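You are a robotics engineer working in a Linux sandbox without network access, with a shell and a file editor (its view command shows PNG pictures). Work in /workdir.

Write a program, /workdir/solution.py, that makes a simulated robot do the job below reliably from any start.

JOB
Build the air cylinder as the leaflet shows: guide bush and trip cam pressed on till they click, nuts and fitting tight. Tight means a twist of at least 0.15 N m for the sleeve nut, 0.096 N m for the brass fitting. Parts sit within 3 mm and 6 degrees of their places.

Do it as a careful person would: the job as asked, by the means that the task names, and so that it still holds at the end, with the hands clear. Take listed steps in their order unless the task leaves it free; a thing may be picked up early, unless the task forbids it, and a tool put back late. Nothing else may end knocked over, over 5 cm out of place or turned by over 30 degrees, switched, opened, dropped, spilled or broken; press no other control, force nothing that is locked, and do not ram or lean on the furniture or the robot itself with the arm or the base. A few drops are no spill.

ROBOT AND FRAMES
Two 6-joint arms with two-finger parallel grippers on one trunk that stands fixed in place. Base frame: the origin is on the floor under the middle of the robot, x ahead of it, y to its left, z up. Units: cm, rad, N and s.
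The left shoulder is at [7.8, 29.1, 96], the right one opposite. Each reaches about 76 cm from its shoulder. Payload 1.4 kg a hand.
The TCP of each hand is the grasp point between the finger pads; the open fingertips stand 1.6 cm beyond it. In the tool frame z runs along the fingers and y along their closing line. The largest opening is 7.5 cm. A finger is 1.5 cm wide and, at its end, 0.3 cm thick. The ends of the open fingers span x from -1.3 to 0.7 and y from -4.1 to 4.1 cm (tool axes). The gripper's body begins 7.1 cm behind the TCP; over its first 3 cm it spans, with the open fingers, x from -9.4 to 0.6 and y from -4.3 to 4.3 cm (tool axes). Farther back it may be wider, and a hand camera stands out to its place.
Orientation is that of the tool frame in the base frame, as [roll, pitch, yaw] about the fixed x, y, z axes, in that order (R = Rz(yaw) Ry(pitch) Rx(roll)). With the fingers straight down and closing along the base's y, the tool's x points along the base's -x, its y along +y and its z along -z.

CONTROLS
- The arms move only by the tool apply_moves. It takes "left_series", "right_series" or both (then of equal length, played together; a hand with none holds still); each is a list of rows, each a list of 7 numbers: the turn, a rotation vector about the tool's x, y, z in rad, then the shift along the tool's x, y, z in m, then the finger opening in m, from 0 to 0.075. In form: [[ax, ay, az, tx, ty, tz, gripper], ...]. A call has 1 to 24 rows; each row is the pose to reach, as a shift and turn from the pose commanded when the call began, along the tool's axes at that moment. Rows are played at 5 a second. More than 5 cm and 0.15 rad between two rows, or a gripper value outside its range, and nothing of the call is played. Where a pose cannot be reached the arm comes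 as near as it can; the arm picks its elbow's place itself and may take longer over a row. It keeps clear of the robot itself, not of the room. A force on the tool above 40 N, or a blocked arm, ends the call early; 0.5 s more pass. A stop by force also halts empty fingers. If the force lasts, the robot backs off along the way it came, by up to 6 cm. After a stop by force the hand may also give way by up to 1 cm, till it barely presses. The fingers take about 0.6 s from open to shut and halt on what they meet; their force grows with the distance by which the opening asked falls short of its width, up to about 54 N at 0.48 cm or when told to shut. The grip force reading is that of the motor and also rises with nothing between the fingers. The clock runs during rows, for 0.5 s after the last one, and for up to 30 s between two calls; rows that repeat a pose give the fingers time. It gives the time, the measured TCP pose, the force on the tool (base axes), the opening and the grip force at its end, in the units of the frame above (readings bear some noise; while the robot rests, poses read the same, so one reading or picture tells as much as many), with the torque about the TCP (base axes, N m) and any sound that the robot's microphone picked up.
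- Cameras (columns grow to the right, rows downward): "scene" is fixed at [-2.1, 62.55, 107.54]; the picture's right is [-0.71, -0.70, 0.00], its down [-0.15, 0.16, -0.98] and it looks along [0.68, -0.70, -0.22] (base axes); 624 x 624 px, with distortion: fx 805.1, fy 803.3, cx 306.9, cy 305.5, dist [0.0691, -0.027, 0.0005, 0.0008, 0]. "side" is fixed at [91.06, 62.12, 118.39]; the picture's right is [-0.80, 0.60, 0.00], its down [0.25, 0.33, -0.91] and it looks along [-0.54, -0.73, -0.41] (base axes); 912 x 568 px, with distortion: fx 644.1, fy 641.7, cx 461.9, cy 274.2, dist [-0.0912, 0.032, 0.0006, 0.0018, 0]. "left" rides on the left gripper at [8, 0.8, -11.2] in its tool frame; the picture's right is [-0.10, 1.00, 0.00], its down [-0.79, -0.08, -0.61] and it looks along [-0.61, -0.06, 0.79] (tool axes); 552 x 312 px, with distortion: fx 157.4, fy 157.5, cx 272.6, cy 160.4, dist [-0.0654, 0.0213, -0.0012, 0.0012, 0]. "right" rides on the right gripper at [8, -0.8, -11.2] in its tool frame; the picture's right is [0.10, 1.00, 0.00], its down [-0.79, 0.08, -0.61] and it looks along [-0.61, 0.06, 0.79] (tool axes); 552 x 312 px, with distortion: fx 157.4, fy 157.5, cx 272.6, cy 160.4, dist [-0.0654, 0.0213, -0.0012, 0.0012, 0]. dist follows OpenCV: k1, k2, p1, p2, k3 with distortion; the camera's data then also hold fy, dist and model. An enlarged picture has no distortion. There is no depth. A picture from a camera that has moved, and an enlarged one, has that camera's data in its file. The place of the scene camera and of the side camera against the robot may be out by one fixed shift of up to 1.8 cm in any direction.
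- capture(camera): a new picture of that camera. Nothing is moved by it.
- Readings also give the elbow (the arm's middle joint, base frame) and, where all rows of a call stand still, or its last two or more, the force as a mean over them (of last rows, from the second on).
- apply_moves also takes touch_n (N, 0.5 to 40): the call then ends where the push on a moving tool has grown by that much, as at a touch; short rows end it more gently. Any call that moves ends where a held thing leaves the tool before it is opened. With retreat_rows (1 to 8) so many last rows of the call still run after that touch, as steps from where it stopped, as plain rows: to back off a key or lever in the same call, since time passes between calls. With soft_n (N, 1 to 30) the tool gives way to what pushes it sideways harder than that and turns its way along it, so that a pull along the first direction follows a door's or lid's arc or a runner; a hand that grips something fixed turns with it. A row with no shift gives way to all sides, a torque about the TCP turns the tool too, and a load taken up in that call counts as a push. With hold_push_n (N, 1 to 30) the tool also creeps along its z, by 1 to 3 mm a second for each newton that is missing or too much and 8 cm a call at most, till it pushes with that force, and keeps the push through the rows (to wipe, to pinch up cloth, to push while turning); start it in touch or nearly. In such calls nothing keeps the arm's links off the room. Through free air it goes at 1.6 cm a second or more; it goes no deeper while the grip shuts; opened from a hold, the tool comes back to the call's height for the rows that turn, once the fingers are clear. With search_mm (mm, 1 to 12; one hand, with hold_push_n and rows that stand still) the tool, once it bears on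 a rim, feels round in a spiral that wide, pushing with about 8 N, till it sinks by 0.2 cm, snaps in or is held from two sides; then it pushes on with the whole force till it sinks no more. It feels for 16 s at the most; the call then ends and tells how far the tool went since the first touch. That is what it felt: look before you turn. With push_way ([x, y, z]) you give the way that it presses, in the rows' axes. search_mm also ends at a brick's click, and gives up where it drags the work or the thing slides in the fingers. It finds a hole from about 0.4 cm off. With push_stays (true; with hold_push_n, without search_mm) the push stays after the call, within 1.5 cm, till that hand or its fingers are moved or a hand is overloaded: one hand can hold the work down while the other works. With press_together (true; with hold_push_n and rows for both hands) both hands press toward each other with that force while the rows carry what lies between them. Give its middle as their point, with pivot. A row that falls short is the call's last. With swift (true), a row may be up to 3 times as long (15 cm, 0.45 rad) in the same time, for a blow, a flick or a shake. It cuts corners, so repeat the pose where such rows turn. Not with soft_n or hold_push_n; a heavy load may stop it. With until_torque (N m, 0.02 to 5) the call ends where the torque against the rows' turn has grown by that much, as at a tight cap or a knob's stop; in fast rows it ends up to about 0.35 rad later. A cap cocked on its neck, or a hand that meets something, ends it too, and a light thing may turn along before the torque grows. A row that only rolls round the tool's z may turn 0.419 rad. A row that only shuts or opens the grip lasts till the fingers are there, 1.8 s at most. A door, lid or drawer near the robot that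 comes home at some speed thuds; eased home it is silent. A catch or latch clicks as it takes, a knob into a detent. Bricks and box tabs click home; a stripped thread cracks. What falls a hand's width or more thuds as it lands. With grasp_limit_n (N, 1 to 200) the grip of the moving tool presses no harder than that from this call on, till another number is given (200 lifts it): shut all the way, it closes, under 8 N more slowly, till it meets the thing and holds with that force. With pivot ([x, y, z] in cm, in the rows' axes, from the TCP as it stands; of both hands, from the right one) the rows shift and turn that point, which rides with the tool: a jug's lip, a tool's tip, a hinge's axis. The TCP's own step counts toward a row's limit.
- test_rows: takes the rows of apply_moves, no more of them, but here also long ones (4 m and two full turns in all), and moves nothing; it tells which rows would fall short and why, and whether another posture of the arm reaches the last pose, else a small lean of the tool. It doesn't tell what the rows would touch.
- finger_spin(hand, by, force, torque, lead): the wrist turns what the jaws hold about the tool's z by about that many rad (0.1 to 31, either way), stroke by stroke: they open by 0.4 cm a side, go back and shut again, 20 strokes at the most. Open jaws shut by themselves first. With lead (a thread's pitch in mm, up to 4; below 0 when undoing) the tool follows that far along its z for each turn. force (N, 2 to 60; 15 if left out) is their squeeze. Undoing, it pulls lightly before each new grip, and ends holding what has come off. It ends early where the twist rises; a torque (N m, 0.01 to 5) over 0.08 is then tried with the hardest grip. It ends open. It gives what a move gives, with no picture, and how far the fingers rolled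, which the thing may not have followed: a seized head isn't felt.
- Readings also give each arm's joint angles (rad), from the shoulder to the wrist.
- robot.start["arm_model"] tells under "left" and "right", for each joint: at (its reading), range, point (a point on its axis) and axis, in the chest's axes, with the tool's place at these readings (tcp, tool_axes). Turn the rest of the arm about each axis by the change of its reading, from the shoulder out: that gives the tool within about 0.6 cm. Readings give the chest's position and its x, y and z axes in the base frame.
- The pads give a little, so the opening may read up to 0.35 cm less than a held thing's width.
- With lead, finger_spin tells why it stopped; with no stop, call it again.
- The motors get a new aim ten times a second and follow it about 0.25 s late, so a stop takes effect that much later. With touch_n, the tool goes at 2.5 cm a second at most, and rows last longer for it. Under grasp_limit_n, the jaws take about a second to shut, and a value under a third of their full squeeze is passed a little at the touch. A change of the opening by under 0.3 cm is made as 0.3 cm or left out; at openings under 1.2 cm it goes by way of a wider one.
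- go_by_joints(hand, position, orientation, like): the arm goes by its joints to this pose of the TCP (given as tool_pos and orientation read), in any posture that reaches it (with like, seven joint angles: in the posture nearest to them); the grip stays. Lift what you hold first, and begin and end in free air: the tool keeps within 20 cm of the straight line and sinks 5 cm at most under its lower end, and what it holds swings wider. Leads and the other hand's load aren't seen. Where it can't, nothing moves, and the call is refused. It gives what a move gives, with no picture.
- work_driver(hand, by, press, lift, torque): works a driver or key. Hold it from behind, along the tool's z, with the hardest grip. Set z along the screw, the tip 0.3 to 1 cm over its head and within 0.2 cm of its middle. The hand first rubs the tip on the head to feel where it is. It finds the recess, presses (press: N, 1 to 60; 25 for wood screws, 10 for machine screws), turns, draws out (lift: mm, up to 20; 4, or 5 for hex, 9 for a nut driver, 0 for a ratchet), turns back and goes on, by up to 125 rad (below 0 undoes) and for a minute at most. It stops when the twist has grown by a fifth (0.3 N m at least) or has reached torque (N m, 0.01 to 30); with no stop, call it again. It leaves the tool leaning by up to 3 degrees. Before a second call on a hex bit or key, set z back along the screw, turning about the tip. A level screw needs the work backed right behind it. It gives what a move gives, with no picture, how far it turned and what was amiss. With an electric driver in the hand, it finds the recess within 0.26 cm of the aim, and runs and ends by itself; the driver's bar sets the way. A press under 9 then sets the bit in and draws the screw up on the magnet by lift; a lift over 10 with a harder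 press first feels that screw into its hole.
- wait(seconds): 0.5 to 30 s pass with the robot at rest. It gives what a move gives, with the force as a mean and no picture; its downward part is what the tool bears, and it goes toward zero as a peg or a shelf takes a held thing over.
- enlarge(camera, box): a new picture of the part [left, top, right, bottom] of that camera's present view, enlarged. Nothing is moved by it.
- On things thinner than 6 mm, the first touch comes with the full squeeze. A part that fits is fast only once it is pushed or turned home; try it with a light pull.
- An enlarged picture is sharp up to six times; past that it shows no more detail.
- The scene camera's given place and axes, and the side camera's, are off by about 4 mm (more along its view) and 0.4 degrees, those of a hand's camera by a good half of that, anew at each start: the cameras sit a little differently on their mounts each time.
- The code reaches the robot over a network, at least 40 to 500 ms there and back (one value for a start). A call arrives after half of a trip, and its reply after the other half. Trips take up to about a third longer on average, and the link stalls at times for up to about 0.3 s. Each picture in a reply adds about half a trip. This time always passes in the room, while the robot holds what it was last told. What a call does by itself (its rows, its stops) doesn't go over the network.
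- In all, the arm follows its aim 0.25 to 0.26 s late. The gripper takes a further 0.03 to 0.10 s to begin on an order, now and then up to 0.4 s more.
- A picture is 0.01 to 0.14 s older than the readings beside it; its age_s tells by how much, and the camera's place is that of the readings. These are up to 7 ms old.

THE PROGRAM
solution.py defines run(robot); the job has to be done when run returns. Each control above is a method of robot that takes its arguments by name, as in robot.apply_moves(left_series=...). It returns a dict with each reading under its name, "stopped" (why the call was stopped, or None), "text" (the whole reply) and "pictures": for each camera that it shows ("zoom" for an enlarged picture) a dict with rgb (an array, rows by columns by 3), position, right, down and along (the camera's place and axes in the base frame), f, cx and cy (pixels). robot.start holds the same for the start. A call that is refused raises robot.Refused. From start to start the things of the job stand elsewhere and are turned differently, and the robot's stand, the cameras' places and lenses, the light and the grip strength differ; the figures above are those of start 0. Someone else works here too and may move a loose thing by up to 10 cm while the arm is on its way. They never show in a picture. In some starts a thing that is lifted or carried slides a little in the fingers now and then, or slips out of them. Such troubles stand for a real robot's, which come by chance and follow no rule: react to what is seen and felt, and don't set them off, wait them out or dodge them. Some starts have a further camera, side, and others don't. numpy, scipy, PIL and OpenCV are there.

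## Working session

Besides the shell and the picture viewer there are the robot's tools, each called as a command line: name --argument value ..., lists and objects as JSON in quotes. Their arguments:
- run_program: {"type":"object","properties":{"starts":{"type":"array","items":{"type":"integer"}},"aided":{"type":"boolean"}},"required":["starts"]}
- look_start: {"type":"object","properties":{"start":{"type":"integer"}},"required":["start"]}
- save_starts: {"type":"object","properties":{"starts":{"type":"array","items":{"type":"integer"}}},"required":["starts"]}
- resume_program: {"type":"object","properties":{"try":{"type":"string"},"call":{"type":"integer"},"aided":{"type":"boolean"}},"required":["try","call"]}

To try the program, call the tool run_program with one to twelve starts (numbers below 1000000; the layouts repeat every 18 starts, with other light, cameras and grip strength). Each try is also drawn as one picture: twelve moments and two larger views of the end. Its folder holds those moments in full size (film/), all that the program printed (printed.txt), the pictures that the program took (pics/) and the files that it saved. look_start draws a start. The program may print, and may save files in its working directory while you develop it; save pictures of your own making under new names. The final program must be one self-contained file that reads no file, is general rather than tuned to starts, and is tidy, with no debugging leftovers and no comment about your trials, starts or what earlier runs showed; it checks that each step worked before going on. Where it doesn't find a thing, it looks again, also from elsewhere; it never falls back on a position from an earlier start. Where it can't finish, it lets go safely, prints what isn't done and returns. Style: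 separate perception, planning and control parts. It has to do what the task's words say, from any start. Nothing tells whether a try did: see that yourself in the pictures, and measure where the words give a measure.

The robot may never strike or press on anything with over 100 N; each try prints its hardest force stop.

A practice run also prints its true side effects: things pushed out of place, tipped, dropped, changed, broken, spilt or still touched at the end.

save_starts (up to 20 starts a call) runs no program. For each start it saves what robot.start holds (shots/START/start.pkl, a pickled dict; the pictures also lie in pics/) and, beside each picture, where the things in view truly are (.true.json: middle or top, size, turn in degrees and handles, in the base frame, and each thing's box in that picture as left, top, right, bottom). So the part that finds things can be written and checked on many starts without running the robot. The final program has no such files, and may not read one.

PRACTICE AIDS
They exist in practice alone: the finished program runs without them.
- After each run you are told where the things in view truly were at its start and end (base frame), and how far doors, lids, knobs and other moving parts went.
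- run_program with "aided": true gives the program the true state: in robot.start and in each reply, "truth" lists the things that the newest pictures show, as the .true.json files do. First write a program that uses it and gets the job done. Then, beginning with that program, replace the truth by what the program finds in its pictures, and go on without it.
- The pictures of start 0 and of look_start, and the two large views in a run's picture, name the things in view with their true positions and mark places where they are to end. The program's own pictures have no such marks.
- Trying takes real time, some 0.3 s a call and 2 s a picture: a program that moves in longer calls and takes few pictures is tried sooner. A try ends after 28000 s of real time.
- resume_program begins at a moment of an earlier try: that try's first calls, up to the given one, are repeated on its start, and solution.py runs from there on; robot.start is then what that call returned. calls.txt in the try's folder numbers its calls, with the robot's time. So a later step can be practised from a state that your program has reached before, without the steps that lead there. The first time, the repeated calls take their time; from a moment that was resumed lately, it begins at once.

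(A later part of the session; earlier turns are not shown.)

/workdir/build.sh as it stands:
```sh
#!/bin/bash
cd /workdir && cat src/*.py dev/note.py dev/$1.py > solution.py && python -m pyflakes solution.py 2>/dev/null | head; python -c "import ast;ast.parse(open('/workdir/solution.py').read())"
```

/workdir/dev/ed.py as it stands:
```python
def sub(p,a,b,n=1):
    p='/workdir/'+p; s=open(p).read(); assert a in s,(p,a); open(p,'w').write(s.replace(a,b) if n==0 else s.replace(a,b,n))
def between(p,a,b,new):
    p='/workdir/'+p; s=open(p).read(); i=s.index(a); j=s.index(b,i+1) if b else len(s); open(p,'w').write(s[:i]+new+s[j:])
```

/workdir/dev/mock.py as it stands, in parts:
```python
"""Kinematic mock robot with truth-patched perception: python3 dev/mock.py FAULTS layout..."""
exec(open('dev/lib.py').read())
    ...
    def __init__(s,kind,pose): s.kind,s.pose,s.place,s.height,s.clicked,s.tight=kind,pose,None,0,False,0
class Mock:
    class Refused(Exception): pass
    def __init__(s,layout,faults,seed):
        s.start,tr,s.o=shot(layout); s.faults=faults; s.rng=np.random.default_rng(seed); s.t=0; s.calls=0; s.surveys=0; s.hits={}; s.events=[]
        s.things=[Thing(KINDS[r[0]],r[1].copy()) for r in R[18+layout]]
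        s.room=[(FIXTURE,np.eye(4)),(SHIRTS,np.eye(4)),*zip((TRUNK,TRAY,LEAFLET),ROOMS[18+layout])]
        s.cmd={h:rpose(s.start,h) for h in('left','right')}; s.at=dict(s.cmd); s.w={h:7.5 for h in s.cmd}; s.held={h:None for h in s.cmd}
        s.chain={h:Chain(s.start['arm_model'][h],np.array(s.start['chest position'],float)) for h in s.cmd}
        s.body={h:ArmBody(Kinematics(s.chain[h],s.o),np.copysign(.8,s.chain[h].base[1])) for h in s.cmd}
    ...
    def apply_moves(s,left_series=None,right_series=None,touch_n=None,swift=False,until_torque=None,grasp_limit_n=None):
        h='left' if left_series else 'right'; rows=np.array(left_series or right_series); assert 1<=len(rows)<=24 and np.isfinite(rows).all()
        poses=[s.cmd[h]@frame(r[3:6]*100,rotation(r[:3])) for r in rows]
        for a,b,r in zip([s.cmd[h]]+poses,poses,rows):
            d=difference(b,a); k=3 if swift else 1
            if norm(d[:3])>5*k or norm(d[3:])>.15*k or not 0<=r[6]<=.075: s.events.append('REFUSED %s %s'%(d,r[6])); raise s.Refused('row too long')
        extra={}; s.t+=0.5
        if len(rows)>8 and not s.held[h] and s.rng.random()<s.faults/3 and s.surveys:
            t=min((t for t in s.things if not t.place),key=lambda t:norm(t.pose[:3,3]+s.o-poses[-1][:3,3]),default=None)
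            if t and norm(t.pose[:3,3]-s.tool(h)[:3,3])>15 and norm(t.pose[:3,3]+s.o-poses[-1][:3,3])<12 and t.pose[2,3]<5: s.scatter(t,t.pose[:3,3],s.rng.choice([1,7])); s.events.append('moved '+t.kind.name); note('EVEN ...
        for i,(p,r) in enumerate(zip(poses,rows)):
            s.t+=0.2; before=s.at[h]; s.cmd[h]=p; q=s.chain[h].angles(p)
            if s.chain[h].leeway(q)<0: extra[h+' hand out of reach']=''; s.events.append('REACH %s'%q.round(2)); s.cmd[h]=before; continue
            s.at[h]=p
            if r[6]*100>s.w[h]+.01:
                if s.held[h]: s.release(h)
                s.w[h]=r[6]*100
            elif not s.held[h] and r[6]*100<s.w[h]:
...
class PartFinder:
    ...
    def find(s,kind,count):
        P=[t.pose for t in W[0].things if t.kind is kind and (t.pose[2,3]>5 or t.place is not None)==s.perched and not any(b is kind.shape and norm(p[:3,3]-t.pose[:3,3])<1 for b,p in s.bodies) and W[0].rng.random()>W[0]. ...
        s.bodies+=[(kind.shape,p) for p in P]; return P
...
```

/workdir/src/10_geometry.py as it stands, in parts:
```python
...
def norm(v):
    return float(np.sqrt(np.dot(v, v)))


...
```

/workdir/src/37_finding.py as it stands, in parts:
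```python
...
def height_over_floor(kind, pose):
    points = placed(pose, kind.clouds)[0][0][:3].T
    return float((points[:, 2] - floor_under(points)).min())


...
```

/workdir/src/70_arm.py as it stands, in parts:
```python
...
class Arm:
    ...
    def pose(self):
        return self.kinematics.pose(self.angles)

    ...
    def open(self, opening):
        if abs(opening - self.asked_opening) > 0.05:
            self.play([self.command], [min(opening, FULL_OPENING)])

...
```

```bash
cd /workdir && cat src/85_handling.py src/87_fastening.py src/90_job.py
```

```text
# =============================================================================================
# Control: taking parts up and setting them down
# =============================================================================================

def carried_along(kind, old, new, free_tilt=0.0):
    """The least rigid motion that takes a part from one pose to one like another; a tilt up to free_tilt is left."""
    turn = rotation_vector(swing(old[:3, 2], new[:3, 2]))
    matrix = rotation(turn * max(0.0, 1 - free_tilt / (norm(turn) + 1e-9)))
    if not kind.round:
        x, y, _ = new[:3, :3].T @ matrix @ old[:3, 0]
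        matrix = rotation(new[:3, 2] * (np.pi / 4 - (np.arctan2(y, x) + np.pi / 4) % (np.pi / 2))) @ matrix
    return shifted(turned(np.eye(4), matrix, old[:3, 3]), new[:3, 3] - old[:3, 3])


class Handler:
    """Takes parts up, and sets them down under the cameras' guidance."""

    TOUCH, DOWN, CENTRED = 15, 0.22, 0.11

    def __init__(self, scene, surveyor, inspector):
        self.scene, self.surveyor, self.inspector = scene, surveyor, inspector

    def go_over(self, hold):
        self.surveyor.go(hold.arm, hold.arm.kinematics.angles(hold.top), hold.opening)

    @contextlib.contextmanager
    def visit(self, hold):
        """Brings the hand over a hold, and up from it again whatever happens there."""
        arm = hold.arm
        try:
            self.go_over(hold)
            yield arm
        except Setback:
            arm.shunned.append(hold.tool)
            raise
        finally:
            way_up = hold.top[:3, 3] - arm.pose[:3, 3]
            if way_up[2] > 0.3 and norm(way_up[:2]) < 3:
                if not arm.held:
                    arm.open(hold.opening)
                arm.glide(shifted(arm.pose, Z_AXIS * way_up[2]), step=0.9)

    def see_under(self, hold, part, poses):
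        """Finds how a part lies under the hand that is over a hold."""
        if not self.inspector.look(hold.arm, part, poses):
            self.inspector.look_again(hold.arm, part, poses)
            self.go_over(hold)
            self.inspector.look(hold.arm, part, [part.pose])

    def reach(self, hold, tool, tolerance):
        """Takes the open hand from over a hold down to about that hold."""
        arm = hold.arm
        if hold.rise > 3:
            arm.glide(shifted(tool, Z_AXIS * hold.rise))
        arm.glide(shifted(tool, -Z_AXIS * 0.07), step=0.5, touch_n=self.TOUCH)
        if arm.pose[2, 3] - tool[2, 3] > 0.4:
            raise Setback("the fingers met something on their way down")
        arm.settle(tool, tolerance)

    def take(self, part, hold):
        """Takes a part up, unless it proves to lie otherwise than the hold was planned for. Tells whether it did."""
        kind, planned = part.kind, part.pose
        with self.visit(hold) as arm:
            self.see_under(hold, part, [planned] + [planned @ FLIP] * (kind in (NUT, BUSH, CAM, FITTING)))
            change = carried_along(kind, planned, part.pose)
            if norm(transform(change, hold.tool[:3, 3]) - hold.tool[:3, 3]) > 0.3 or change[:3, :3].trace() < 2.99:
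                return False
            change = change @ frame(planned[:3, 3] - hold.station.pose[:3, 3])
            self.reach(hold, change @ hold.tool, (0.12, 0.12, 0.09 if kind.height < 2 else 0.15))
            held_pose = inverse(arm.pose) @ change @ hold.station.pose
            held_pose[1, 3] = (inverse(hold.tool) @ hold.station.pose)[1, 3]
            if not arm.shut(kind.squeeze, hold.width):
                part.doubted = True
                raise Setback(f"the fingers did not close on the {kind.name}")
            arm.held, arm.held_pose, arm.good_grip, part.pose = part, held_pose, True, None
        return True

    def aim(self, hold):
        """The pose of the tool that brings the held part to a station, as the part now sits in the fingers."""
        arm, station = hold.arm, hold.station
        tool = carried_along(station.kind, hold.tool @ arm.held_pose, station.pose, 0.04 / station.kind.height) @ hold.tool
        if not is_free(arm, tool, hold.width, station.room, -0.1, 0.02):
            raise Setback(f"the {station.kind.name} has moved in the fingers")
        return tool

    def deliver(self, hold):
        """Takes the held part to a station, lets it go there and sees where it has come to rest."""
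        part, place = hold.arm.held, hold.station.place
        with self.visit(hold) as arm:
            if not self.inspector.see_held(arm, place) and place:
                arm.good_grip, part.misses = False, part.misses + 1
                raise Setback(f"the {part.kind.name} cannot be made out in the fingers")
            if place:
                self.insert(hold)
                part.insertions += 1
            else:
                self.lower(hold)
            part.pose, arm.held = arm.pose @ arm.held_pose, None
            arm.open(hold.opening)
        if place:
            heights = [0, part.pose[2, 3] - place.rest[2, 3], place.depth]
            poses = [shifted(place.rest, Z_AXIS * height) for index, height in enumerate(heights)
                     if all(abs(height - other) > 0.4 for other in heights[:index])]
        else:
            poses = [part.pose]
        if self.inspector.look(arm, part, poses, 0.25, 0.1):
            return
        if place and part.kind is SPRING and heights[1] < place.caught:
            part.inspected = True  # It is round the rod, and has sunk out of sight into the barrel.
        else:
            self.inspector.look_again(arm, part, poses)

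    def lower(self, hold):
        """Stands the held part on the mat."""
        arm, tool = hold.arm, self.aim(hold)
        arm.glide(shifted(tool, Z_AXIS * 0.3), step=0.5, touch_n=self.TOUCH)
        if not arm.stop:
            arm.settle(shifted(tool, Z_AXIS * 0.3), (0.3, 0.3, 0.15))
            arm.glide(tool)

    def insert(self, hold):
        """Lowers the held part into its place, till it can be let go."""
        arm, place, goal = hold.arm, hold.station.place, hold.station.pose
        drop, foot = goal[2, 3] - place.rest[2, 3], -Z_AXIS * place.kind.height / 2
        entry = max(place.depth - drop, 0) + 0.3
        if hold.rise - entry > 3:
            arm.glide(shifted(self.aim(hold), Z_AXIS * (entry + 0.8)), step=0.8)
            self.inspector.see_held(arm, place, 0.1, 0.03)
        for attempt in range(4):
            tool, offset = self.aim(hold), self.scene.guide_offset(place)
            over = shifted(tool, offset + Z_AXIS * entry)
            low = shifted(tool, offset * min(1, drop / place.depth) - Z_AXIS * 0.2 * (place.travel > 0))
            arm.glide(shifted(over, Z_AXIS * 0.5), shifted(over, Z_AXIS * 0.25), over, step=0.7)
            arm.settle(over, (0.06, 0.06, 0.25), transform(arm.held_pose, foot))
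            arm.glide(low, step=0.5, touch_n=self.TOUCH)
            stirred = arm.pose[2, 3] - tool[2, 3] > self.DOWN
            if stirred:
                self.stir(arm, low, 0.15 + 0.08 * attempt)
            elif drop > place.caught:
                arm.settle(low, (0.06, 0.06, 0.25), transform(arm.held_pose, foot))
            self.inspector.see_held(arm, None, 0.15, 0.05)
            miss = transform(arm.pose @ arm.held_pose, foot) - transform(goal, foot) - offset
            down, caught, centred = miss[2] < self.DOWN, drop + miss[2] < place.caught, norm(miss[:2]) < self.CENTRED
            note("insert", attempt, "miss", miss, "stirred", stirred, "caught", caught, "F", arm.reading("wrist_force"))
            if (caught and (down or stirred)) or (centred and (down or attempt > 1)):
                return
        arm.good_grip = False
        raise Setback(f"the {place.kind.name} does not go in")

    def stir(self, arm, low, radius):
        """Moves a part that is held up on its way down round in a spiral, bearing on it lightly, and then on down."""
        bearing = shifted(low, Z_AXIS * max(0.0, arm.pose[2, 3] - 0.3 - low[2, 3]))
        arm.glide(*(shifted(bearing, heading(step * np.pi / 4) * radius * min(1, step / 8)) for step in range(17)), bearing)
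        arm.glide(low, step=0.3, touch_n=self.TOUCH)


# =============================================================================================
# Control: pressing and screwing
# =============================================================================================

HARDEST = 200


class Wrench:
    """A hand that screws a part on, stroke by stroke.

    height is how far the part should still be above its place, and turned how far the fingers have
    taken it round.
    """

    def __init__(self, stroke, part):
        self.stroke, self.part, self.arm = stroke, part, stroke.hold.arm
        shift = part.pose[:3, 3] - part.place.pose[:3, 3]
        self.centre = part.place.pose[:3, 3] + np.clip(shift, -0.1, 0.1) * [1, 1, 0]
        self.seated_tool = shifted(stroke.hold.tool, self.centre - stroke.hold.station.pose[:3, 3])
        self.height = float(np.clip(shift[2], 0, part.place.travel))
        self.loose, self.angle, self.turned = self.height > part.place.travel - 0.15, 0.0, 0.0

    def tool(self, angle, push=0.0):
        return turned(shifted(self.seated_tool, Z_AXIS * (self.height - push)), rotation(Z_AXIS * angle), self.centre)

    def arc(self, end, step, push=0.0):
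        angles = np.linspace(self.angle, end, int(abs(end - self.angle) / step) + 2)
        return [self.tool(angle, push) for angle in angles[1:-1]] + [self.tool(end)]

    def measure_angle(self):
        middle = (self.stroke.start + self.stroke.end) / 2
        self.angle = middle + difference(self.arm.pose, self.tool(middle))[5]

    def regrip(self, angle):
        """Opens the fingers, swings to an angle and grips."""
        way = [self.arm.command, *self.arm.commands_through(self.arc(angle, 0.25), 3.0, 0.3)]
        squeeze = self.part.kind.squeeze if self.loose and not self.turned else HARDEST
        gripped = self.arm.shut(squeeze, self.stroke.hold.width, way + way[-1:] * 2, self.stroke.opening, swift=True)
        self.measure_angle()
        if not gripped:
            raise Setback(f"the fingers did not close on the {self.part.kind.name}")

    def turn(self, start, torque, most=np.inf):
        """Makes one stroke from an angle, of at most so much. Gives its length and whether the torque ended it."""
        self.regrip(start)
        start, push = self.angle, 0.25 if self.loose and self.turned < 4 else 0.12
        self.arm.glide(*self.arc(max(self.stroke.end, start - most), 0.135, push), turn_step=0.149, until_torque=torque)
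        self.measure_angle()
        length, stop = max(0.0, start - self.angle), self.arm.stop
        self.turned, self.height = self.turned + length, max(0.0, self.height - length * PITCH / (2 * np.pi))
        note("turn", "%.2f total %.1f height %.2f" % (length, self.turned, self.height), "limit %.2f" % torque, bool(stop), "off", difference(self.arm.pose, self.tool(self.angle))[:3], "F", self.arm.reading("wrist_force"), "T", self.arm.reading("torque"), trace_truth(self.part.kind, self.part.pose, self.arm))
        if stop and "torque" not in stop and "out of reach" not in stop:
            raise Setback(f"a stroke on the {self.part.kind.name} was stopped")
        return length, "torque" in stop

    def let_go(self):
        self.arm.open(self.stroke.opening)
        self.arm.glide(*self.arc(0.0, 0.135), turn_step=0.149)


class Fastener:
    """Presses and screws home the parts that rest in their places."""

    SHORT, GUARD_TORQUE, EARLY = 0.08, 0.12, 0.45

    def __init__(self, rig, scene, handler, inspector):
        self.rig, self.scene, self.handler, self.inspector = rig, scene, handler, inspector

    def see_in_place(self, hold, part):
        """Finds a part from over a hold. One that isn't fast yet, and has left its place, is loose again."""
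        place = part.place
        poses = [part.pose] + [pose for pose in (place.rest, place.pose) if abs(pose[2, 3] - part.pose[2, 3]) > 0.3]
        if part.fast:
            self.inspector.look(hold.arm, part, poses)
            return
        part.place = None
        self.handler.see_under(hold, part, poses)
        if place.misfit(part.pose) > 2:
            raise Setback(f"the {part.kind.name} has left its place")
        part.place = place

    def press(self, part):
        """Presses a part down, harder and harder, till it clicks."""
        hold, clicks = pressing_hold(part.place, self.rig.arms, self.scene.bodies(part)), self.rig.clicks
        if not hold:
            raise Setback(f"no hand can press the {part.kind.name}")
        with self.handler.visit(hold) as arm:
            self.see_in_place(hold, part)
            self.handler.reach(hold, shifted(hold.tool, (part.pose - hold.station.pose)[:3, 3]), (0.1, 0.1, 0.15))
            if not arm.shut(HARDEST, hold.width):
                raise Setback(f"the fingers did not close on the {part.kind.name}")
            for force in (16, 22, 28, 34):
                arm.glide(shifted(arm.pose, -Z_AXIS * force / 11), step=0.2, touch_n=force)
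                note("pressed", force, "z %.2f" % (arm.pose[2, 3] - hold.tool[2, 3]), "F", arm.reading("wrist_force"), self.rig.clicks, trace_truth(part.kind, part.pose, arm))
                arm.glide(arm.pose)
                if self.rig.clicks > clicks:
                    break
            else:
                raise Setback(f"the {part.kind.name} does not click")
        part.pose, part.fast = part.place.pose, True
        self.see_in_place(hold, part)

    @contextlib.contextmanager
    def wrench_on(self, part):
        """Puts a hand round a threaded part; afterwards takes it off and sees the part."""
        height = np.clip(part.pose[2, 3] - part.place.pose[2, 3], 0.15, part.place.travel)
        stroke = best_stroke(part.place, height, self.rig.arms, self.scene.bodies(part))
        if not stroke:
            raise Setback(f"no hand can turn the {part.kind.name}")
        note("STROKE", describe(stroke.hold), "%.2f %.2f" % (stroke.start, stroke.end))
        with self.handler.visit(stroke.hold):
            self.see_in_place(stroke.hold, part)
            wrench = Wrench(stroke, part)
            self.handler.reach(stroke.hold, wrench.tool(0.0), (0.1, 0.1, 0.15))
            try:
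                yield wrench
            finally:
                wrench.let_go()
                part.pose = shifted(part.place.pose, Z_AXIS * wrench.height)
        self.see_in_place(stroke.hold, part)

    @staticmethod
    def check_height(part, most):
        if part.pose[2, 3] - part.place.pose[2, 3] > most:
            raise Setback(f"the {part.kind.name} has not gone down")
        part.fast = True

    def run_down(self, part):
        """Screws a nut on till it is about to bear, since one that bears alone would tip the cap."""
        with self.wrench_on(part) as wrench:
            early_stops = 0
            while wrench.height > self.SHORT + 0.005 and early_stops < 3:
                length, stopped = wrench.turn(wrench.stroke.start, self.GUARD_TORQUE * (1 + early_stops / 2),
                                              (wrench.height - self.SHORT) * 2 * np.pi / PITCH)
                if stopped and wrench.height < 0.2:
                    break
                early_stops = early_stops + 1 if length < self.EARLY else 0
        self.check_height(part, 0.25)

    def tighten(self, part):
        """Screws a part on till the twist stops two strokes running. Gives how far it went.

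        Where no stop comes though the part must be down, the fingers slip first, and less twist is asked.
        """
        with self.wrench_on(part) as wrench:
            stroke, stops, slipped = wrench.stroke, 0, 0
            enough = (wrench.height / PITCH + 1) * 2 * np.pi
            for _ in range(int(enough / (stroke.start - stroke.end)) + 12):
                start = max(stroke.end + 0.8, (stroke.start + stroke.end) / 2) if stops else stroke.start
                torque = part.place.twist * (2.2, 1.6, 1.15)[min(slipped // 2, 2)]
                length, stopped = wrench.turn(min(start, stroke.start), torque)
                slipped += wrench.turned > enough and not stopped
                stops = stops + 1 if stopped and length < self.EARLY else int(stopped)
                if stops == 2:
                    break
            else:
                raise Setback(f"the {part.kind.name} does not get tight")
        self.check_height(part, 0.17)
        return wrench.turned


# =============================================================================================
# The job
# =============================================================================================

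class Job:
    """Builds the cylinder step by step. A step that meets a setback is taken up again from what is then seen."""

    ATTEMPTS, MOVES = 10, 8

    def __init__(self, robot):
        pictures = robot.start["pictures"]
        kit_origin = find_kit([View(camera, picture, camera_pose(picture)) for camera, picture in pictures.items()])
        self.rig, self.scene = Rig(robot, kit_origin), Scene()
        eyes = Eyes(self.rig, self.scene)
        self.surveyor = Surveyor(self.rig, eyes, self.scene, kit_origin)
        self.inspector = Inspector(eyes, self.scene, self.surveyor)
        self.handler = Handler(self.scene, self.surveyor, self.inspector)
        self.fastener = Fastener(self.rig, self.scene, self.handler, self.inspector)
        self.clicks_before = {}

    def steps(self):
        """What is to be done, in the leaflet's order, as words and an action."""
        steps, nuts = [("look over the table", self.surveyor.survey)], [p for p in PLACES if p.kind is NUT]
        for place in PLACES:
            name, action = place.kind.name, self.put_in
            if place.twist:
                words, action = f"screw on a {name}", self.screw_on
            elif place.travel:
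                words, action = f"press on the {name}", self.press_on
            else:
                words = f"put in a {name}"
            steps.append((words, functools.partial(action, place)))
            if place is nuts[-1]:
                steps += [("tighten a sleeve nut", functools.partial(self.tighten, nuts[index]))
                          for index in (3, 0, 1, 2) * 2]
        return steps + [("take the hands clear", self.clear_away)]

    def carry_out(self, action):
        """Takes a step, again and again if need be. Tells whether it worked."""
        for _ in range(self.ATTEMPTS):
            try:
                action()
                return True
            except Setback as setback:
                print(f"Setback: {setback}.")
                note("SETBACK", setback)
        return False

    def loose_part_for(self, place):
        """The loose part that lies nearest to a place. While any part is missing, the table is looked over first."""
        def known():
            return [part for part in self.scene.loose() if part.kind is place.kind and part.pose is not None]

        if self.scene.needs_search() or not known():
            self.surveyor.survey()
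        if not known():
            raise Setback(f"no {place.kind.name} is to be seen")
        return min(known(), key=lambda part: norm(part.pose[:3, 3] - place.pose[:3, 3]))

    def is_in(self, part, place, leniency):
        """Tells whether a loose part is seen to rest in a place, and if so notes that."""
        if place.misfit(part.pose) < leniency and not part.inspected:
            nearer = min(self.rig.arms, key=lambda arm: norm(transform(arm.kinematics.base, arm.chain.base)))
            self.inspector.look_again(nearer, part, [part.pose])
        part.place = place if place.misfit(part.pose) < leniency else None
        note("misfit", part.kind.name, "%.2f" % place.misfit(part.pose), "IN" if part.place else "")
        return part.place is place

    def put_in(self, place):
        """Brings a part to rest in a place, unless one is there. Gives that part."""
        for _ in range(self.MOVES):
            arm = self.rig.holder()
            part = self.scene.part_in(place) or (arm.held if arm else self.loose_part_for(place))
            if part.place or (not arm and self.is_in(part, place, 0.75 + 0.25 * max(1, part.insertions))):
                return part
            carriage = Carriage(place, self.rig.arms, self.scene.bodies(part))
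            source, target = ((None, carriage.from_hand(arm, arm.good_grip)) if arm
                              else carriage.first_move(part.pose) or (None, None))
            if not target:
                if not arm and self.is_in(part, place, 2.5):
                    return part
                part.doubted = not arm
                raise Setback(f"no way is found to bring the {part.kind.name} to its place")
            if arm or self.handler.take(part, source):
                self.handler.deliver(target)
        raise Setback(f"the {place.kind.name} is not yet in its place")

    def press_on(self, place):
        clicks = self.clicks_before.setdefault(place, self.rig.clicks)
        part = self.put_in(place)
        if self.rig.clicks == clicks:
            self.fastener.press(part)

    def screw_on(self, place):
        part = self.put_in(place)
        (self.fastener.run_down if place.kind is NUT else self.fastener.tighten)(part)

    def tighten(self, place):
        self.fastener.tighten(self.put_in(place))

    def clear_away(self):
        """Sets down what a hand still holds, and parks both arms."""
        arm = self.rig.holder()
        if arm:
            place = next(place for place in PLACES if place.kind is arm.held.kind)
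            hold = Carriage(place, self.rig.arms, self.scene.bodies()).from_hand(arm, to_place=False)
            if hold:
                self.handler.deliver(hold)
        for arm in self.rig.arms:
            self.surveyor.park(arm)


def run(robot):
    job = Job(robot)
    steps = job.steps()
    for index, (words, action) in enumerate(steps):
        note("STEP", index, words)
        trace_step(job, index)
        if not job.carry_out(action):
            job.carry_out(job.clear_away)
            print("Not done:", "; ".join(words for words, _ in steps[index:]) + ".")
            return
    print("The cylinder is built.")
```

```bash
cd /workdir && export OMP_NUM_THREADS=1 OPENBLAS_NUM_THREADS=1 && python3 - <<'E'
exec(open('dev/ed.py').read())
sub('dev/mock.py',"and t.pose[2,3]<5: s.scatter","and not perched(t): s.scatter")
sub('dev/mock.py',"(t.pose[2,3]>5 or t.place is not None)==s.perched","perched(t)==s.perched")
sub('dev/mock.py',"class Mock:","def perched(t): return t.place is not None or (norm(t.pose[:2,3])<9 and height_over_floor(t.kind,t.pose)>1.6)\nclass Mock:")
E
echo > dev/e0.py; ./build.sh e0; cat dev/lib.py | head -20; time timeout 550 python3 dev/mock.py 0 10 0
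```

```text
import sys, glob, pickle, json, time, os
from PIL import Image
for _f in sorted(glob.glob('/workdir/src/*.py')): exec(compile(open(_f).read(),_f,'exec'))
np.set_printoptions(precision=3,suppress=True,linewidth=200)
def dots(view,X,im=None,scale=1,col=(255,0,255),r=10):
    if im is None: im=cv2.resize(view.rgb,None,fx=scale,fy=scale,interpolation=cv2.INTER_CUBIC)
    for u in (view.project(X)+0.5)*scale-0.5:
        if abs(u).max()<5e3: cv2.circle(im,(int(round(u[0]*16)),int(round(u[1]*16))),r,col,-1,cv2.LINE_AA,4)
    return im
def show(view,bodies,scale=1,im=None,col=(255,0,255),px=5,occ=()):
    for b in bodies:
        X,_=visible_edges(view,*b,[o for o in list(bodies)+list(occ) if o is not b],np.clip(px/scale/view.scale_at(b[1][:3,3]),0.04,0.8)); im=dots(view,X,im,scale,col)
    return im
def sheet(ims,cols,path='/tmp/a.png',width=None):
    h=max(i.shape[0] for i in ims); w=max(i.shape[1] for i in ims); rows=-(-len(ims)//cols); W=np.zeros((rows*h,cols*w,3),np.uint8)
    for k,i in enumerate(ims): W[k//cols*h:k//cols*h+i.shape[0],k%cols*w:k%cols*w+i.shape[1]]=i
    if width: W=cv2.resize(W,None,fx=width/W.shape[1],fy=width/W.shape[1],interpolation=cv2.INTER_AREA)
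    Image.fromarray(W).save(path)
def label(im,t): cv2.putText(im,str(t),(5,18),0,0.6,(255,255,0),2); return im
def shot(s):
0 41s sim 402s calls 361 surveys 1 BAD ['washer', 'washer', 'washer', 'washer', 'guide bush', 'sleeve nut', 'sleeve nut', 'sleeve nut', 'sleeve nut', 'trip cam', 'brass fitting'] hits {259: -0.36, 271: -0.37, 281: -0.44, 292: -0.45, 303: -0.44, 314: -0.44, 325: -0.43, 336: -0.43, 347: -0.44, 358: -0.43} [] 
    the fingers did not close on the guide bush. the fingers did not close on the guide bush. the fingers did not close on the guide bush. the fingers did not close on the guide bush. the fingers did not close on the guide bush. the fingers did not close on the guide bush. the fingers did not close on the guide bush. the fingers did not close on the guide bush. the fingers did not close on the guide bush. the fingers did not close on the guide bush. Not done: press on the guide bush; put in a washer; put in a washer; put in a washer; put in a washer; screw on a sleeve nut; screw on a sleeve nut; screw on a sleeve nut; screw on a sleeve nut; tighten a sleeve nut; tighten a sleeve nut; tighten a sleeve nut; tighten a sleeve nut; tighten a sleeve nut; tighten a sleeve nut; tighten a sleeve nut; tighten a sleeve nut; press on the trip cam; screw on a brass fitting; take the hands clear. 
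10 114s sim 484s calls 396 surveys 1 BAD ['washer', 'washer', 'washer', 'washer', 'guide bush', 'sleeve nut', 'sleeve nut', 'sleeve nut', 'sleeve nut', 'trip cam', 'brass fitting'] hits {289: -0.41, 300: -0.43, 314: -0.38, 325: -0.41, 336: -0.43, 348: -0.43, 360: -0.42, 371: -0.45, 381: -0.43, 393: -0.44} [] 
    the fingers did not close on the guide bush. the fingers did not close on the guide bush. the fingers did not close on the guide bush. the fingers did not close on the guide bush. the fingers did not close on the guide bush. the fingers did not close on the guide bush. the fingers did not close on the guide bush. the fingers did not close on the guide bush. the fingers did not close on the guide bush. the fingers did not close on the guide bush. Not done: press on the guide bush; put in a washer; put in a washer; put in a washer; put in a washer; screw on a sleeve nut; screw on a sleeve nut; screw on a sleeve nut; screw on a sleeve nut; tighten a sleeve nut; tighten a sleeve nut; tighten a sleeve nut; tighten a sleeve nut; tighten a sleeve nut; tighten a sleeve nut; tighten a sleeve nut; tighten a sleeve nut; press on the trip cam; screw on a brass fitting; take the hands clear. /workdir/src/70_arm.py:163: UserWarning: Gimbal lock detected. Setting third angle to zero since it is not possible to uniquely determine all angles.
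  reply = getattr(self.robot, control)(**arguments)

real	1m54.859s
user	2m32.780s
sys	0m1.981s
```

```bash
cd /workdir && cat dev/note.py && cat src/60_grasps.py src/62_turning.py
```

```text
import time as _time, pickle, os
_T0 = _time.time()
np.set_printoptions(precision=3, suppress=True, linewidth=220)
_LOG = open("log.txt", "w")
_CALLS = open("trace.txt", "w")
_N = [0, 0, 0.0]
_NAMES = {'buffer ring': RING, 'cylinder barrel': BARREL, 'rodded piston': PISTON, 'return spring': SPRING, 'front cap': CAP,
          'guide bush': BUSH, 'nylon washer': WASHER, 'sleeve nut': NUT, 'trip cam': CAM, 'brass fitting': FITTING}
_TRUTH = {}
os.makedirs("fits", exist_ok=True)


def note(*words):
    print("%4.0f %4.0f #%d" % (_time.time() - _T0, _N[2], _N[0]), *words, file=_LOG, flush=True)


def trace_call(rig, control, arguments, reply):
    _N[0] += 1
    _N[2] = reply.get("time_s", _N[2])
    if reply.get("truth"):
        _TRUTH["now"] = reply["truth"]
    if "origin" not in _TRUTH and rig.robot.start.get("truth"):
        _TRUTH["origin"] = np.mean([t['centre'] for t in rig.robot.start["truth"] if 'washer' in t['name']], 0) + [12.5, 0, -1.1]
    if control in ("capture", "enlarge"):
        return
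    known = ("stopped", "text", "time_s", "pictures", "truth", "chest")
    extra = {k: v for k, v in reply.items() if not k.startswith(("left_", "right_") + known) and 'joints allow' not in k}
    side = "left" if "left_series" in arguments or arguments.get("hand") == "left" else "right"
    rows = arguments.get(side + "_series", [])
    print(_N[0], _N[2], control, side, len(rows), np.array(rows[-1:]).ravel() * [1, 1, 1, 100, 100, 100, 100] if rows else "",
          {k: v for k, v in arguments.items() if "series" not in k}, "pos", reply.get(side + "_tool_pos"), "F", reply.get(side + "_wrist_force"),
          "T", reply.get(side + "_torque"), "w", reply.get(side + "_grip_width"), reply.get(side + "_gripper_force"), reply["stopped"], extra, file=_CALLS, flush=True)
    if reply["stopped"] or extra:
        note("   reply:", reply["stopped"], extra)


def trace_truth(kind, pose, arm=None):
    if "origin" not in _TRUTH or "now" not in _TRUTH:
        return ""
    things = [t for t in _TRUTH["now"] if _NAMES.get(t["name"]) is kind]
    if not things:
        return "truth: none"
    t = min(things, key=lambda t: norm(t["centre"] - _TRUTH["origin"] - pose[:3, 3]))
    extra = {k: v for k, v in t.items() if k not in ("name", "centre", "size", "yaw", "tilt", "foot_top_z", "box")}
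    if arm:
        return "| true %s yaw %s tilt %s %s" % ((t["centre"] - _TRUTH["origin"]).round(2), t.get("yaw"), t.get("tilt"), extra or "")
    return "| at %s tilt %.1f | true %s tilt %s" % (pose[:3, 3].round(2), np.degrees(np.arccos(np.clip(pose[2, 2], -1, 1))), (t["centre"] - _TRUTH["origin"]).round(2), t.get("tilt"))


def trace_way(carriage, way):
    carriage.log = way


def trace_found(finder, found):
    return [(round(float(m), 2), p[:3, 3].round(1).tolist(), p[:3, 2].round(1).tolist()) for p, m in found]


def trace_survey(surveyor, views):
    if _N[0] > 70:
        with open("survey_%d.pkl" % _N[0], "wb") as f:
            pickle.dump(dict(views=[view_dict(v) for v in views], room=[p for _, p in surveyor.scene.room],
                             parts=[(p.kind.name, p.pose, p.place is not None) for p in surveyor.scene.parts],
                             truth=_TRUTH.get("now"), origin=_TRUTH.get("origin")), f)


def trace_step(job, index):
    save_state(job, str(index))


def trace_fit(kind, fit, views):
    tiles_ = []
    for V in views[:4]:
        X, out = fit.pose[:3, 3], 260
        u, k = V.project(X), out / (2 * max(8, (kind.radius + 1.0) * V.scale_at(X)))
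        im = cv2.warpAffine(V.rgb, np.array([[k, 0, out / 2 - k * u[0]], [0, k, out / 2 - k * u[1]]]), (out, out), flags=cv2.INTER_CUBIC)
        for q in (V.project(visible_edges(V, kind.shape, fit.pose, [], kind.radius / 12)[0]) - u) * k + out / 2:
            if abs(q).max() < 2e3:
                cv2.circle(im, (int(q[0] * 16), int(q[1] * 16)), 8, (255, 0, 255), -1, cv2.LINE_AA, 4)
        tiles_.append(im)
    if tiles_:
        im = np.hstack(tiles_)
        cv2.putText(im, "%d %.2f" % (_N[0], fit.share / kind.clarity), (3, 14), 0, 0.5, (255, 255, 0), 1)
        cv2.imwrite("fits/%04d.jpg" % _N[0], im[..., ::-1])


def describe(h):
    g = inverse(h.station.pose) @ h.tool
    lean = np.degrees(np.arctan2(g[:3, 2] @ cross(g[:3, 1], Z_AXIS), -g[2, 2]))
    return '[%s t%d l%d r%.0f c%.1f at %s]' % (h.arm.side[0], np.degrees(np.arccos(-h.tool[2, 2])), round(lean), h.rise, h.cost, h.station.pose[:3, 3].round(1))


def view_dict(v):
    return dict(camera=v.camera, rgb=v.rgb, pose=v.pose, f=v.focal[0], fy=v.focal[1], cx=v.centre[0] + .5, cy=v.centre[1] + .5,
                dist=v.distortion, blockers=[([h.corners for h in s.hulls], p) for s, p in v.blockers])


_SHARED = dict(enumerate([*_NAMES.values(), *[k.shape for k in _NAMES.values()], FIXTURE, SHIRTS, TRUNK, TRAY, LEAFLET, MAT, TABLE, PALM,
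                          *FINGERS.values(), *PLACES]))


def save_state(job, name):
    class P(pickle.Pickler):
        def persistent_id(self, obj):
            if obj is job.rig.robot:
                return "robot"
            if isinstance(obj, type) and globals().get(obj.__name__) is obj:
                return "class " + obj.__name__
            return next((str(i) for i, o in _SHARED.items() if o is obj), None)
    job.rig.readings.pop("pictures", None)
    with open("state_%s_%d.pkl" % (name, _N[0]), "wb") as f:
        P(f).dump((job, _TRUTH, _N))
    note("STATE", name)


def load_state(robot, path):
    class U(pickle.Unpickler):
        def persistent_load(self, key):
            return robot if key == "robot" else globals()[key[6:]] if key.startswith("class ") else _SHARED[int(key)]
    job, truth, n = U(open(path, "rb")).load()
    _TRUTH.update(truth)
    _N[:] = n
    return job


# =============================================================================================
# Planning: grips, and the way of a part from where it lies to its place
# =============================================================================================

PAD = Hull(np.array([(x, y, z) for z, back, front, _, _ in FINGER_SECTIONS[:2] for x in (back, front) for y in (-9, 9)]))
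PAD_POINTS = ((-0.05, 0, 1.15), (-0.35, 0, 0.7))
FINGER_CORNERS = np.array([(x, side * outer, z) for z, back, front, _, outer in FINGER_SECTIONS
                           for x in (back, front) for side in (-1, 1)])
PALM_CORNERS = Hull(np.vstack([hull.corners for shape in (PALM, camera_arm_shape(0.8), camera_arm_shape(-0.8))
                               for hull in shape.hulls])).corners


def grips_across(kind, low, high, width):
    """Poses of the tool that grip a part across its axis between two heights, each with its cost."""
    line, needed = np.outer(np.linspace(low, high, 60), Z_AXIS), min(high - low, 1.2)
    levels = [level for index, level in enumerate(np.arange(high + 0.25, low - 0.3, -0.25))
              if min(high - level, level - low) < 0.8 or index % 5 == 0]
    part = Obstacles([(kind.shape, np.eye(4))])
    for lean, level, pad in itertools.product(kind.leans, levels, PAD_POINTS):
        axes = tool_axes(0, lean)
        pose = frame(Z_AXIS * level - axes @ pad, axes)
        contact = (PAD.distance(transform(inverse(pose), line)) < -0.08).mean() * (high - low)
        if (contact > min(0.5, 0.7 * needed) and part.clearance(placed(pose, [ArmBody.PALM_CLOUD]), 0.6) > 0.5
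                and part.clearance(ArmBody.finger_clouds(pose, width + 0.7), 0.2) > 0.1):
            yield pose, 1.5 * max(0, 1 - contact / needed) + 0.15 * (pad[2] > 1)


@functools.cache
def grips_of(kind, makeshift=False):
    """Poses of the tool in a part's frame, up to a spin about its axis, and how poorly each holds it.

    The makeshift ones take a part by its knob, or else askew.
    """
    grips = list(grips_across(kind, *kind.band, kind.width))
    if FLAT in kind.rests and kind.height < FULL_OPENING - 1.2:
        ends = [rotation(X_AXIS * side * np.pi / 2) for side in (-1, 1)]
        grips += [(frame(-axes @ pad, axes), 1.0) for axes in ends for pad in PAD_POINTS]
    if makeshift and kind.knob:
        grips += [(frame(axes=rotation(Z_AXIS * spin)) @ pose, cost + 2)
                  for pose, cost in grips_across(kind, *kind.knob) for spin in kind.SPINS[:6]]
    elif makeshift:
        grips += [(turned(pose, rotation(X_AXIS * skew), Z_AXIS * pad_level(pose)), cost + 2 + 5 * abs(skew))
                  for pose, cost in grips for skew in (-0.4, -0.2, 0.2, 0.4)]
    return tuple(map(np.array, zip(*grips)))


def pad_level(grips):
    return grips[..., 2, 3] + grips[..., 2, :3] @ PAD_POINTS[1]


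def grip_width(kind, grips):
    """How wide a part is between the fingers, for one or many poses of the tool in its frame."""
    across = np.where(pad_level(grips) > kind.knob[0] + 0.7, kind.knob[2], kind.width) if kind.knob else kind.width
    return np.where(np.abs(grips[..., 2, 1]) > 0.7, kind.height, across)


def levelled(kind, pose):
    """The same pose of a round part, spun so that its y axis is level."""
    if not kind.round:
        return pose
    axis = pose[:3, 2]
    tilt, azimuth = np.arccos(np.clip(axis[2], -1, 1)), np.arctan2(axis[1], axis[0])
    return frame(pose[:3, 3], rotation(Z_AXIS * azimuth) @ rotation(Y_AXIS * tilt))


class Hold:
    """How an arm holds a part at a station: the tool's pose, the opening with which the hand comes and
    goes, and how far it rises straight up from there."""

    def __init__(self, station, arm, tool, opening, rise, cost):
        self.station, self.arm, self.tool = station, arm, tool
        self.opening, self.rise, self.cost = opening, rise, cost
        self.width = station.width_for(tool)

    @property
    def top(self):
        return shifted(self.tool, Z_AXIS * self.rise)


def dislike(arm, tools):
    """The cost of tool poses that are much like those in which an arm has failed before."""
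    costs = np.zeros(tools.shape[:-2])
    for pose in arm.shunned:
        near = np.linalg.norm(tools[..., :3, 3] - pose[:3, 3], axis=-1) < 3
        costs += near * 4 * np.maximum((tools[..., :3, :3] * pose[:3, :3]).sum((-1, -2)) - 2.6, 0)
    return costs


def is_free(arm, tool, opening, room, gap, leeway=0.06):
    """Whether an arm reaches a pose of the tool and keeps a gap to the room there."""
    angles = arm.kinematics.rough_angles(tool)
    return (arm.kinematics.leeway(angles) > leeway
            and room.clearance(arm.body.clouds(angles, opening, pose=tool), gap + 0.1, gap) > gap)


class Station:
    """A pose in which a part is taken up or let go, with the holds that the arms have on it there.

    place is the Place that the pose leads to, if any.
    """

    FLOOR_GAP, LEAST_GAP, FREE_GAP = 0.17, 0.12, 1.5

    def __init__(self, kind, pose, arms, room, grips, least_rise=2.5, cost=0.0, place=None):
        self.kind, self.pose, self.arms, self.room = kind, pose, arms, room
        self.least_rise, self.place, self.part = least_rise, place, Obstacles([(kind.shape, pose)])
        spins = np.array([frame(axes=rotation(Z_AXIS * spin)) for spin in kind.spins])
        self.tools, self.holds = pose @ spins[None] @ grips[:, None], {}
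        self.guesses = np.full((len(arms), *self.tools.shape[:2]), np.inf)
        free = self.tools[..., 2, 2] < 0.3
        tools, halves = self.tools[free], (grip_width(kind, grips)[:, None] * free)[free, None, None] / 2 + 0.5
        fingers = FINGER_CORNERS + halves * np.sign(FINGER_CORNERS) * Y_AXIS
        gaps = []
        for corners, gap in ((fingers, self.FLOOR_GAP), (PALM_CORNERS, 0.7)):
            corners = tools[:, None, :3, 3] + corners @ tools[:, :3, :3].transpose(0, 2, 1)
            gaps.append((corners[..., 2] - floor_under(corners)).min(1) - gap)
        free[free] = np.minimum(*gaps) > 0
        tools = self.tools[free]
        for guesses, arm in zip(self.guesses, arms):
            leeway = np.min([arm.kinematics.leeway(arm.kinematics.rough_angles(frame(Z_AXIS * rise) @ tools))
                             for rise in (0, least_rise + 0.5)], 0)
            guesses[free] = cost + leeway_cost(leeway - 0.02) + 0.3 * (1 + tools[:, 2, 2]) + dislike(arm, tools)
        self.costs = self.guesses.min(2)

    def hold(self, arm_index, grip):
        """The best hold of one arm with one grip, or None. costs is exact for it from then on."""
        if (arm_index, grip) not in self.holds:
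            guesses, best = self.guesses[arm_index, grip], None
            for spin in np.argsort(guesses):
                if guesses[spin] >= (best.cost - 0.1 if best else np.inf):
                    break
                hold = self.examine(self.arms[arm_index], self.tools[grip, spin], guesses[spin])
                best = hold if hold and (not best or hold.cost < best.cost) else best
            self.holds[arm_index, grip], self.costs[arm_index, grip] = best, best.cost if best else np.inf
        return self.holds[arm_index, grip]

    def width_for(self, tool):
        return float(grip_width(self.kind, inverse(self.pose) @ tool))

    def examine(self, arm, tool, cost):
        width = self.width_for(tool)
        gap = self.room.clearance(arm.body.hand_clouds(tool, width), 0.7, self.LEAST_GAP)
        for play, penalty in ((0.7, 0), (0.35, 0.4)) if gap > self.LEAST_GAP else ():
            opening = min(width + 2 * play, FULL_OPENING)
            way = self.way_up(arm, tool, opening)
            if way:
                rise, least, last = way
                return Hold(self, arm, tool, opening, rise,
                            cost + penalty + 2.5 * (0.7 - min(gap, least)) + 1.5 * max(0, self.FREE_GAP - last))
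        return None

    def way_up(self, arm, tool, opening):
        """How far the hand rises till it is free, the least gap on the way and the gap at its end; or None."""
        least, way = 0.7, None
        for rise in sorted({0, 1.2, 2.5, *(self.least_rise + np.array([0, 1.5, 3, 5, 7.5, 10, 13]))}):
            pose = shifted(tool, Z_AXIS * rise)
            angles = arm.kinematics.rough_angles(pose)
            if arm.kinematics.leeway(angles) < 0.06:
                break
            clouds = arm.body.clouds(angles, opening, pose=pose)
            gap, past_part = (body.clearance(clouds, self.FREE_GAP + 0.1, self.LEAST_GAP) for body in (self.room, self.part))
            if min(gap, past_part) < self.LEAST_GAP:
                break
            least = min(least, gap)
            if rise >= self.least_rise:
                load = placed(shifted(self.pose, Z_AXIS * rise), self.kind.clouds)
                last = min(gap, past_part + 0.4, self.room.clearance(load, self.FREE_GAP))
                way = (rise, least, last) if not way or last > way[2] + 0.1 else way
                if last >= self.FREE_GAP:
                    break
        return way


def cheapest_holds(stations, grip_costs):
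    """The cheapest holds with one arm and one grip at all of the stations, and their cost."""
    best = np.inf, None
    while True:
        totals = sum(station.costs for station in stations) + grip_costs
        choice = np.unravel_index(totals.argmin(), totals.shape)
        if totals[choice] >= best[0] - 0.15:
            return best
        if all(station.hold(*choice) for station in stations[::-1]):
            holds = [station.hold(*choice) for station in stations]
            best = min(best, (sum(hold.cost for hold in holds) + grip_costs[choice[1]], holds), key=lambda pair: pair[0])


class Carriage:
    """Plans how a part gets to its place, if need be by setting it down and taking it anew."""

    REGRIP_COST, GRAZE = 3.0, 0.22

    def __init__(self, place, arms, bodies):
        self.place, self.kind, self.arms, self.room = place, place.kind, arms, Obstacles(bodies)

    def goals(self, arms, grips):
        drops = [drop for drop in (0, 0.3, 0.6, 0.9, 1.5, 2.2, 2.9, 3.6) if drop <= self.place.drop]
        return [Station(self.kind, shifted(self.place.rest, Z_AXIS * drop), arms, self.room, grips,
                        max(2.5, self.place.depth + 1.5 - drop), 0.8 * drop, self.place) for drop in drops]

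    def free_spots(self, count):
        """Places on the mat, well apart, with the most room round them."""
        spots = grid(np.arange(MAT_X[0] + 4, MAT_X[1] - 3, 1.5), np.arange(MAT_Y[0] + 4, MAT_Y[1] - 3, 1.5))
        columns = [cloud([spot + Z_AXIS * z for z in (0.6, 4, 8)]) for spot in spots]
        room, chosen = np.array([self.room.clearance([(column, 0)], 7.0) for column in columns]), []
        while len(chosen) < count and room.max() > min(self.kind.radius, 4.0) + 1.2:
            chosen.append(spots[room.argmax()])
            room[np.linalg.norm(spots - chosen[-1], axis=1) < 9] = 0
        return chosen

    def rests(self, arms, grips):
        stations = []
        for spot, rest in itertools.product(self.free_spots(6), self.kind.rests):
            lying = 0 < rest < np.pi
            for azimuth in self.kind.SPINS[::2] if lying else [0] if self.kind.round else self.kind.SPINS[:6:2]:
                pose = frame(spot, rotation(Z_AXIS * azimuth) @ rotation(Y_AXIS * rest))
                pose = shifted(pose, -Z_AXIS * height_over_floor(self.kind, pose))
                corners = transform(pose, self.kind.corners)
                footing = np.linalg.norm(corners[corners[:, 2] < 0.05] - spot, axis=1).max()
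                if not floor_under(corners).any() and self.room.clearance(placed(pose, self.kind.clouds), 1.1) > 1:
                    cost = 0.1 if lying else max(0.0, 0.3 * self.kind.height / footing - 0.7)
                    lift = Z_AXIS * self.GRAZE * (self.kind is WASHER)
                    stations.append(Station(self.kind, shifted(pose, lift), arms, self.room, grips, cost=cost))
        if self.kind is RING:
            stations.append(Station(RING, RING.standing(0, PORT[1] + 0.2, PORT_TOP), arms, self.room, grips))
        return stations

    def first_move(self, pose):
        """The holds with which to take the part from a pose and to set it down, or None.

        Where there is no other way, the first is planned as if the part lay a little higher, so that
        the fingertips will graze what it lies on; and at last makeshift grips are tried.
        """
        flips = [np.eye(4), FLIP][:1 + self.kind.reversible]
        for lift, makeshift in ((0, False), (self.GRAZE, False), (self.GRAZE, True)):
            grips, grip_costs = grips_of(self.kind, makeshift)
            goals = self.goals(self.arms, grips)
            starts = [Station(self.kind, shifted(levelled(self.kind, pose @ flip), Z_AXIS * lift), self.arms,
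                              self.room, grips) for flip in flips]
            cost, holds = self.search(starts, [], goals, grip_costs)
            if cost > self.REGRIP_COST + 1.5:
                cost, holds = self.search(starts, self.rests(self.arms, grips), goals, grip_costs)
            if holds:
                note("PLAN", self.kind.name, "%.1f" % cost, *map(describe, holds))
                return holds
        return None

    def spills(self, arms, grips):
        """Stations from which a held part is let fall a little way onto the mat, however it sits in the fingers."""
        stations = []
        for spot, azimuth, tilt in itertools.product(self.free_spots(3), (-0.8, 0, 0.8), (0.2, 0.6)):
            pose = frame(spot, tool_axes(azimuth, tilt) @ grips[0, :3, :3].T)
            lift = max(0.3 - height_over_floor(self.kind, pose), 2.2 - (pose @ grips[0])[2, 3])
            stations.append(Station(self.kind, shifted(pose, Z_AXIS * lift), arms, self.room, grips))
        return stations

    def from_hand(self, arm, to_place):
        """The hold with which to set down what an arm holds: in its place if it may be, else on the mat; or None."""
        grips = inverse(arm.held_pose)[None]
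        for stations in (self.goals, self.rests, self.spills)[not to_place:]:
            holds = list(filter(None, (station.hold(0, 0) for station in stations([arm], grips))))
            if holds:
                note("FROM HAND", self.kind.name, stations.__name__, describe(min(holds, key=lambda hold: hold.cost)))
                return min(holds, key=lambda hold: hold.cost)
        return None

    def search(self, starts, rests, goals, grip_costs):
        """Shortest way through the stations; a step is examined only once it lies on the best way."""
        stations, steps = starts + rests + goals, {}
        first_rest, first_goal = len(starts), len(starts + rests)
        lengths = np.full((len(stations),) * 2, np.inf)
        while True:
            costs = np.array([station.costs for station in stations])
            for a in range(first_rest if steps else first_goal):
                lengths[a, first_rest:] = (costs[a] + costs[first_rest:] + grip_costs).min((1, 2))
            lengths[:first_goal, first_goal:] = (costs[:first_goal, None] + costs[first_goal:] + grip_costs).min((2, 3))
            for step, (cost, _) in steps.items():
                lengths[step] = cost
            totals, before, _ = dijkstra(lengths + self.REGRIP_COST, indices=range(first_rest),
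                                         return_predecessors=True, min_only=True)
            way = [first_goal + int(totals[first_goal:].argmin())]
            if totals[way[0]] > 4 * self.REGRIP_COST + 15:
                return np.inf, None
            while before[way[0]] >= 0:
                way.insert(0, before[way[0]])
            unknown = [step for step in zip(way, way[1:]) if step not in steps]
            if not unknown:
                trace_way(self, [steps[step][1] for step in zip(way, way[1:])])
                return totals[way[-1]] - self.REGRIP_COST, steps[way[0], way[1]][1]
            a, b = unknown[0] if unknown[0][0] < first_rest else unknown[-1]
            steps[a, b] = cheapest_holds([stations[a], stations[b]], grip_costs)


# =============================================================================================
# Planning: pressing and screwing
# =============================================================================================

def firm_grips(kind):
    grips, costs = grips_of(kind)
    return grips[costs < 0.45], costs[costs < 0.45]


def pressing_hold(place, arms, bodies):
    """The hold with which to press a part home from where it rests, or None."""
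    grips, grip_costs = firm_grips(place.kind)
    holds = cheapest_holds([Station(place.kind, place.rest, arms, Obstacles(bodies), grips)], grip_costs)[1]
    return holds and holds[0]


def longest_run(flags):
    """The indices of the longest run of true flags round a circle."""
    order = (np.arange(len(flags)) + np.argmin(flags)) % len(flags)
    return max((list(run) for flag, run in itertools.groupby(order, key=flags.__getitem__) if flag), key=len, default=[])


class Stroke:
    """A way to screw a part on: the hold to come and go by, the opening between the grips, and the
    angles about the part's axis, from the hold, at which the tool starts and ends."""

    PLAY, GAP = 0.45, 0.2

    def __init__(self, hold, start, end):
        self.hold, self.start, self.end = hold, start, end
        self.opening = hold.width + 2 * self.PLAY


def best_stroke(place, height, arms, bodies):
    """The longest stroke with a firm grip on a part that stands up to a height above its place, or None."""
    kind, room, (grips, grip_costs) = place.kind, Obstacles(bodies), firm_grips(place.kind)
    seat = Station(kind, place.pose, arms, room, grips, least_rise=height - 0.5)
    entry = Station(kind, shifted(place.pose, Z_AXIS * height), arms, room, grips[:1])
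    opening, step, reached = kind.width + 2 * Stroke.PLAY, kind.spins[1], np.isfinite(seat.guesses)
    weights = np.array([1 / (1 + grip_costs + 0.5 * dislike(arm, seat.tools).max(1)) for arm in arms])

    def widened(hold, angle, way):
        for _ in range(3):
            tool = turned(hold.tool, rotation(Z_AXIS * (angle + way * step / 4)), place.pose[:3, 3])
            if all(is_free(hold.arm, shifted(tool, -Z_AXIS * sink), opening, room, Stroke.GAP) for sink in (0, height)):
                angle += way * step / 4
        return angle

    best, best_worth, hopes = None, 0.0, reached.sum(2) * weights
    for choice in zip(*np.unravel_index(np.argsort(-hopes, axis=None), hopes.shape)):
        if hopes[choice] <= best_worth * 1.05:
            break
        arm, tools = arms[choice[0]], seat.tools[choice[1]]
        run = longest_run([flag and is_free(arm, tool, opening, room, Stroke.GAP)
                           for flag, tool in zip(reached[choice], tools)])
        if len(run) > 1 and len(run) * weights[choice] > best_worth:
            for index in np.argsort(np.abs(np.arange(len(run)) - len(run) / 2)):
                hold = entry.examine(arm, shifted(tools[run[index]], Z_AXIS * height), 0)
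                if hold:
                    best, best_worth = (hold, (len(run) - 1 - index) * step, -index * step), len(run) * weights[choice]
                    break
    return best and Stroke(best[0], widened(best[0], best[1], 1), widened(best[0], best[2], -1))
```

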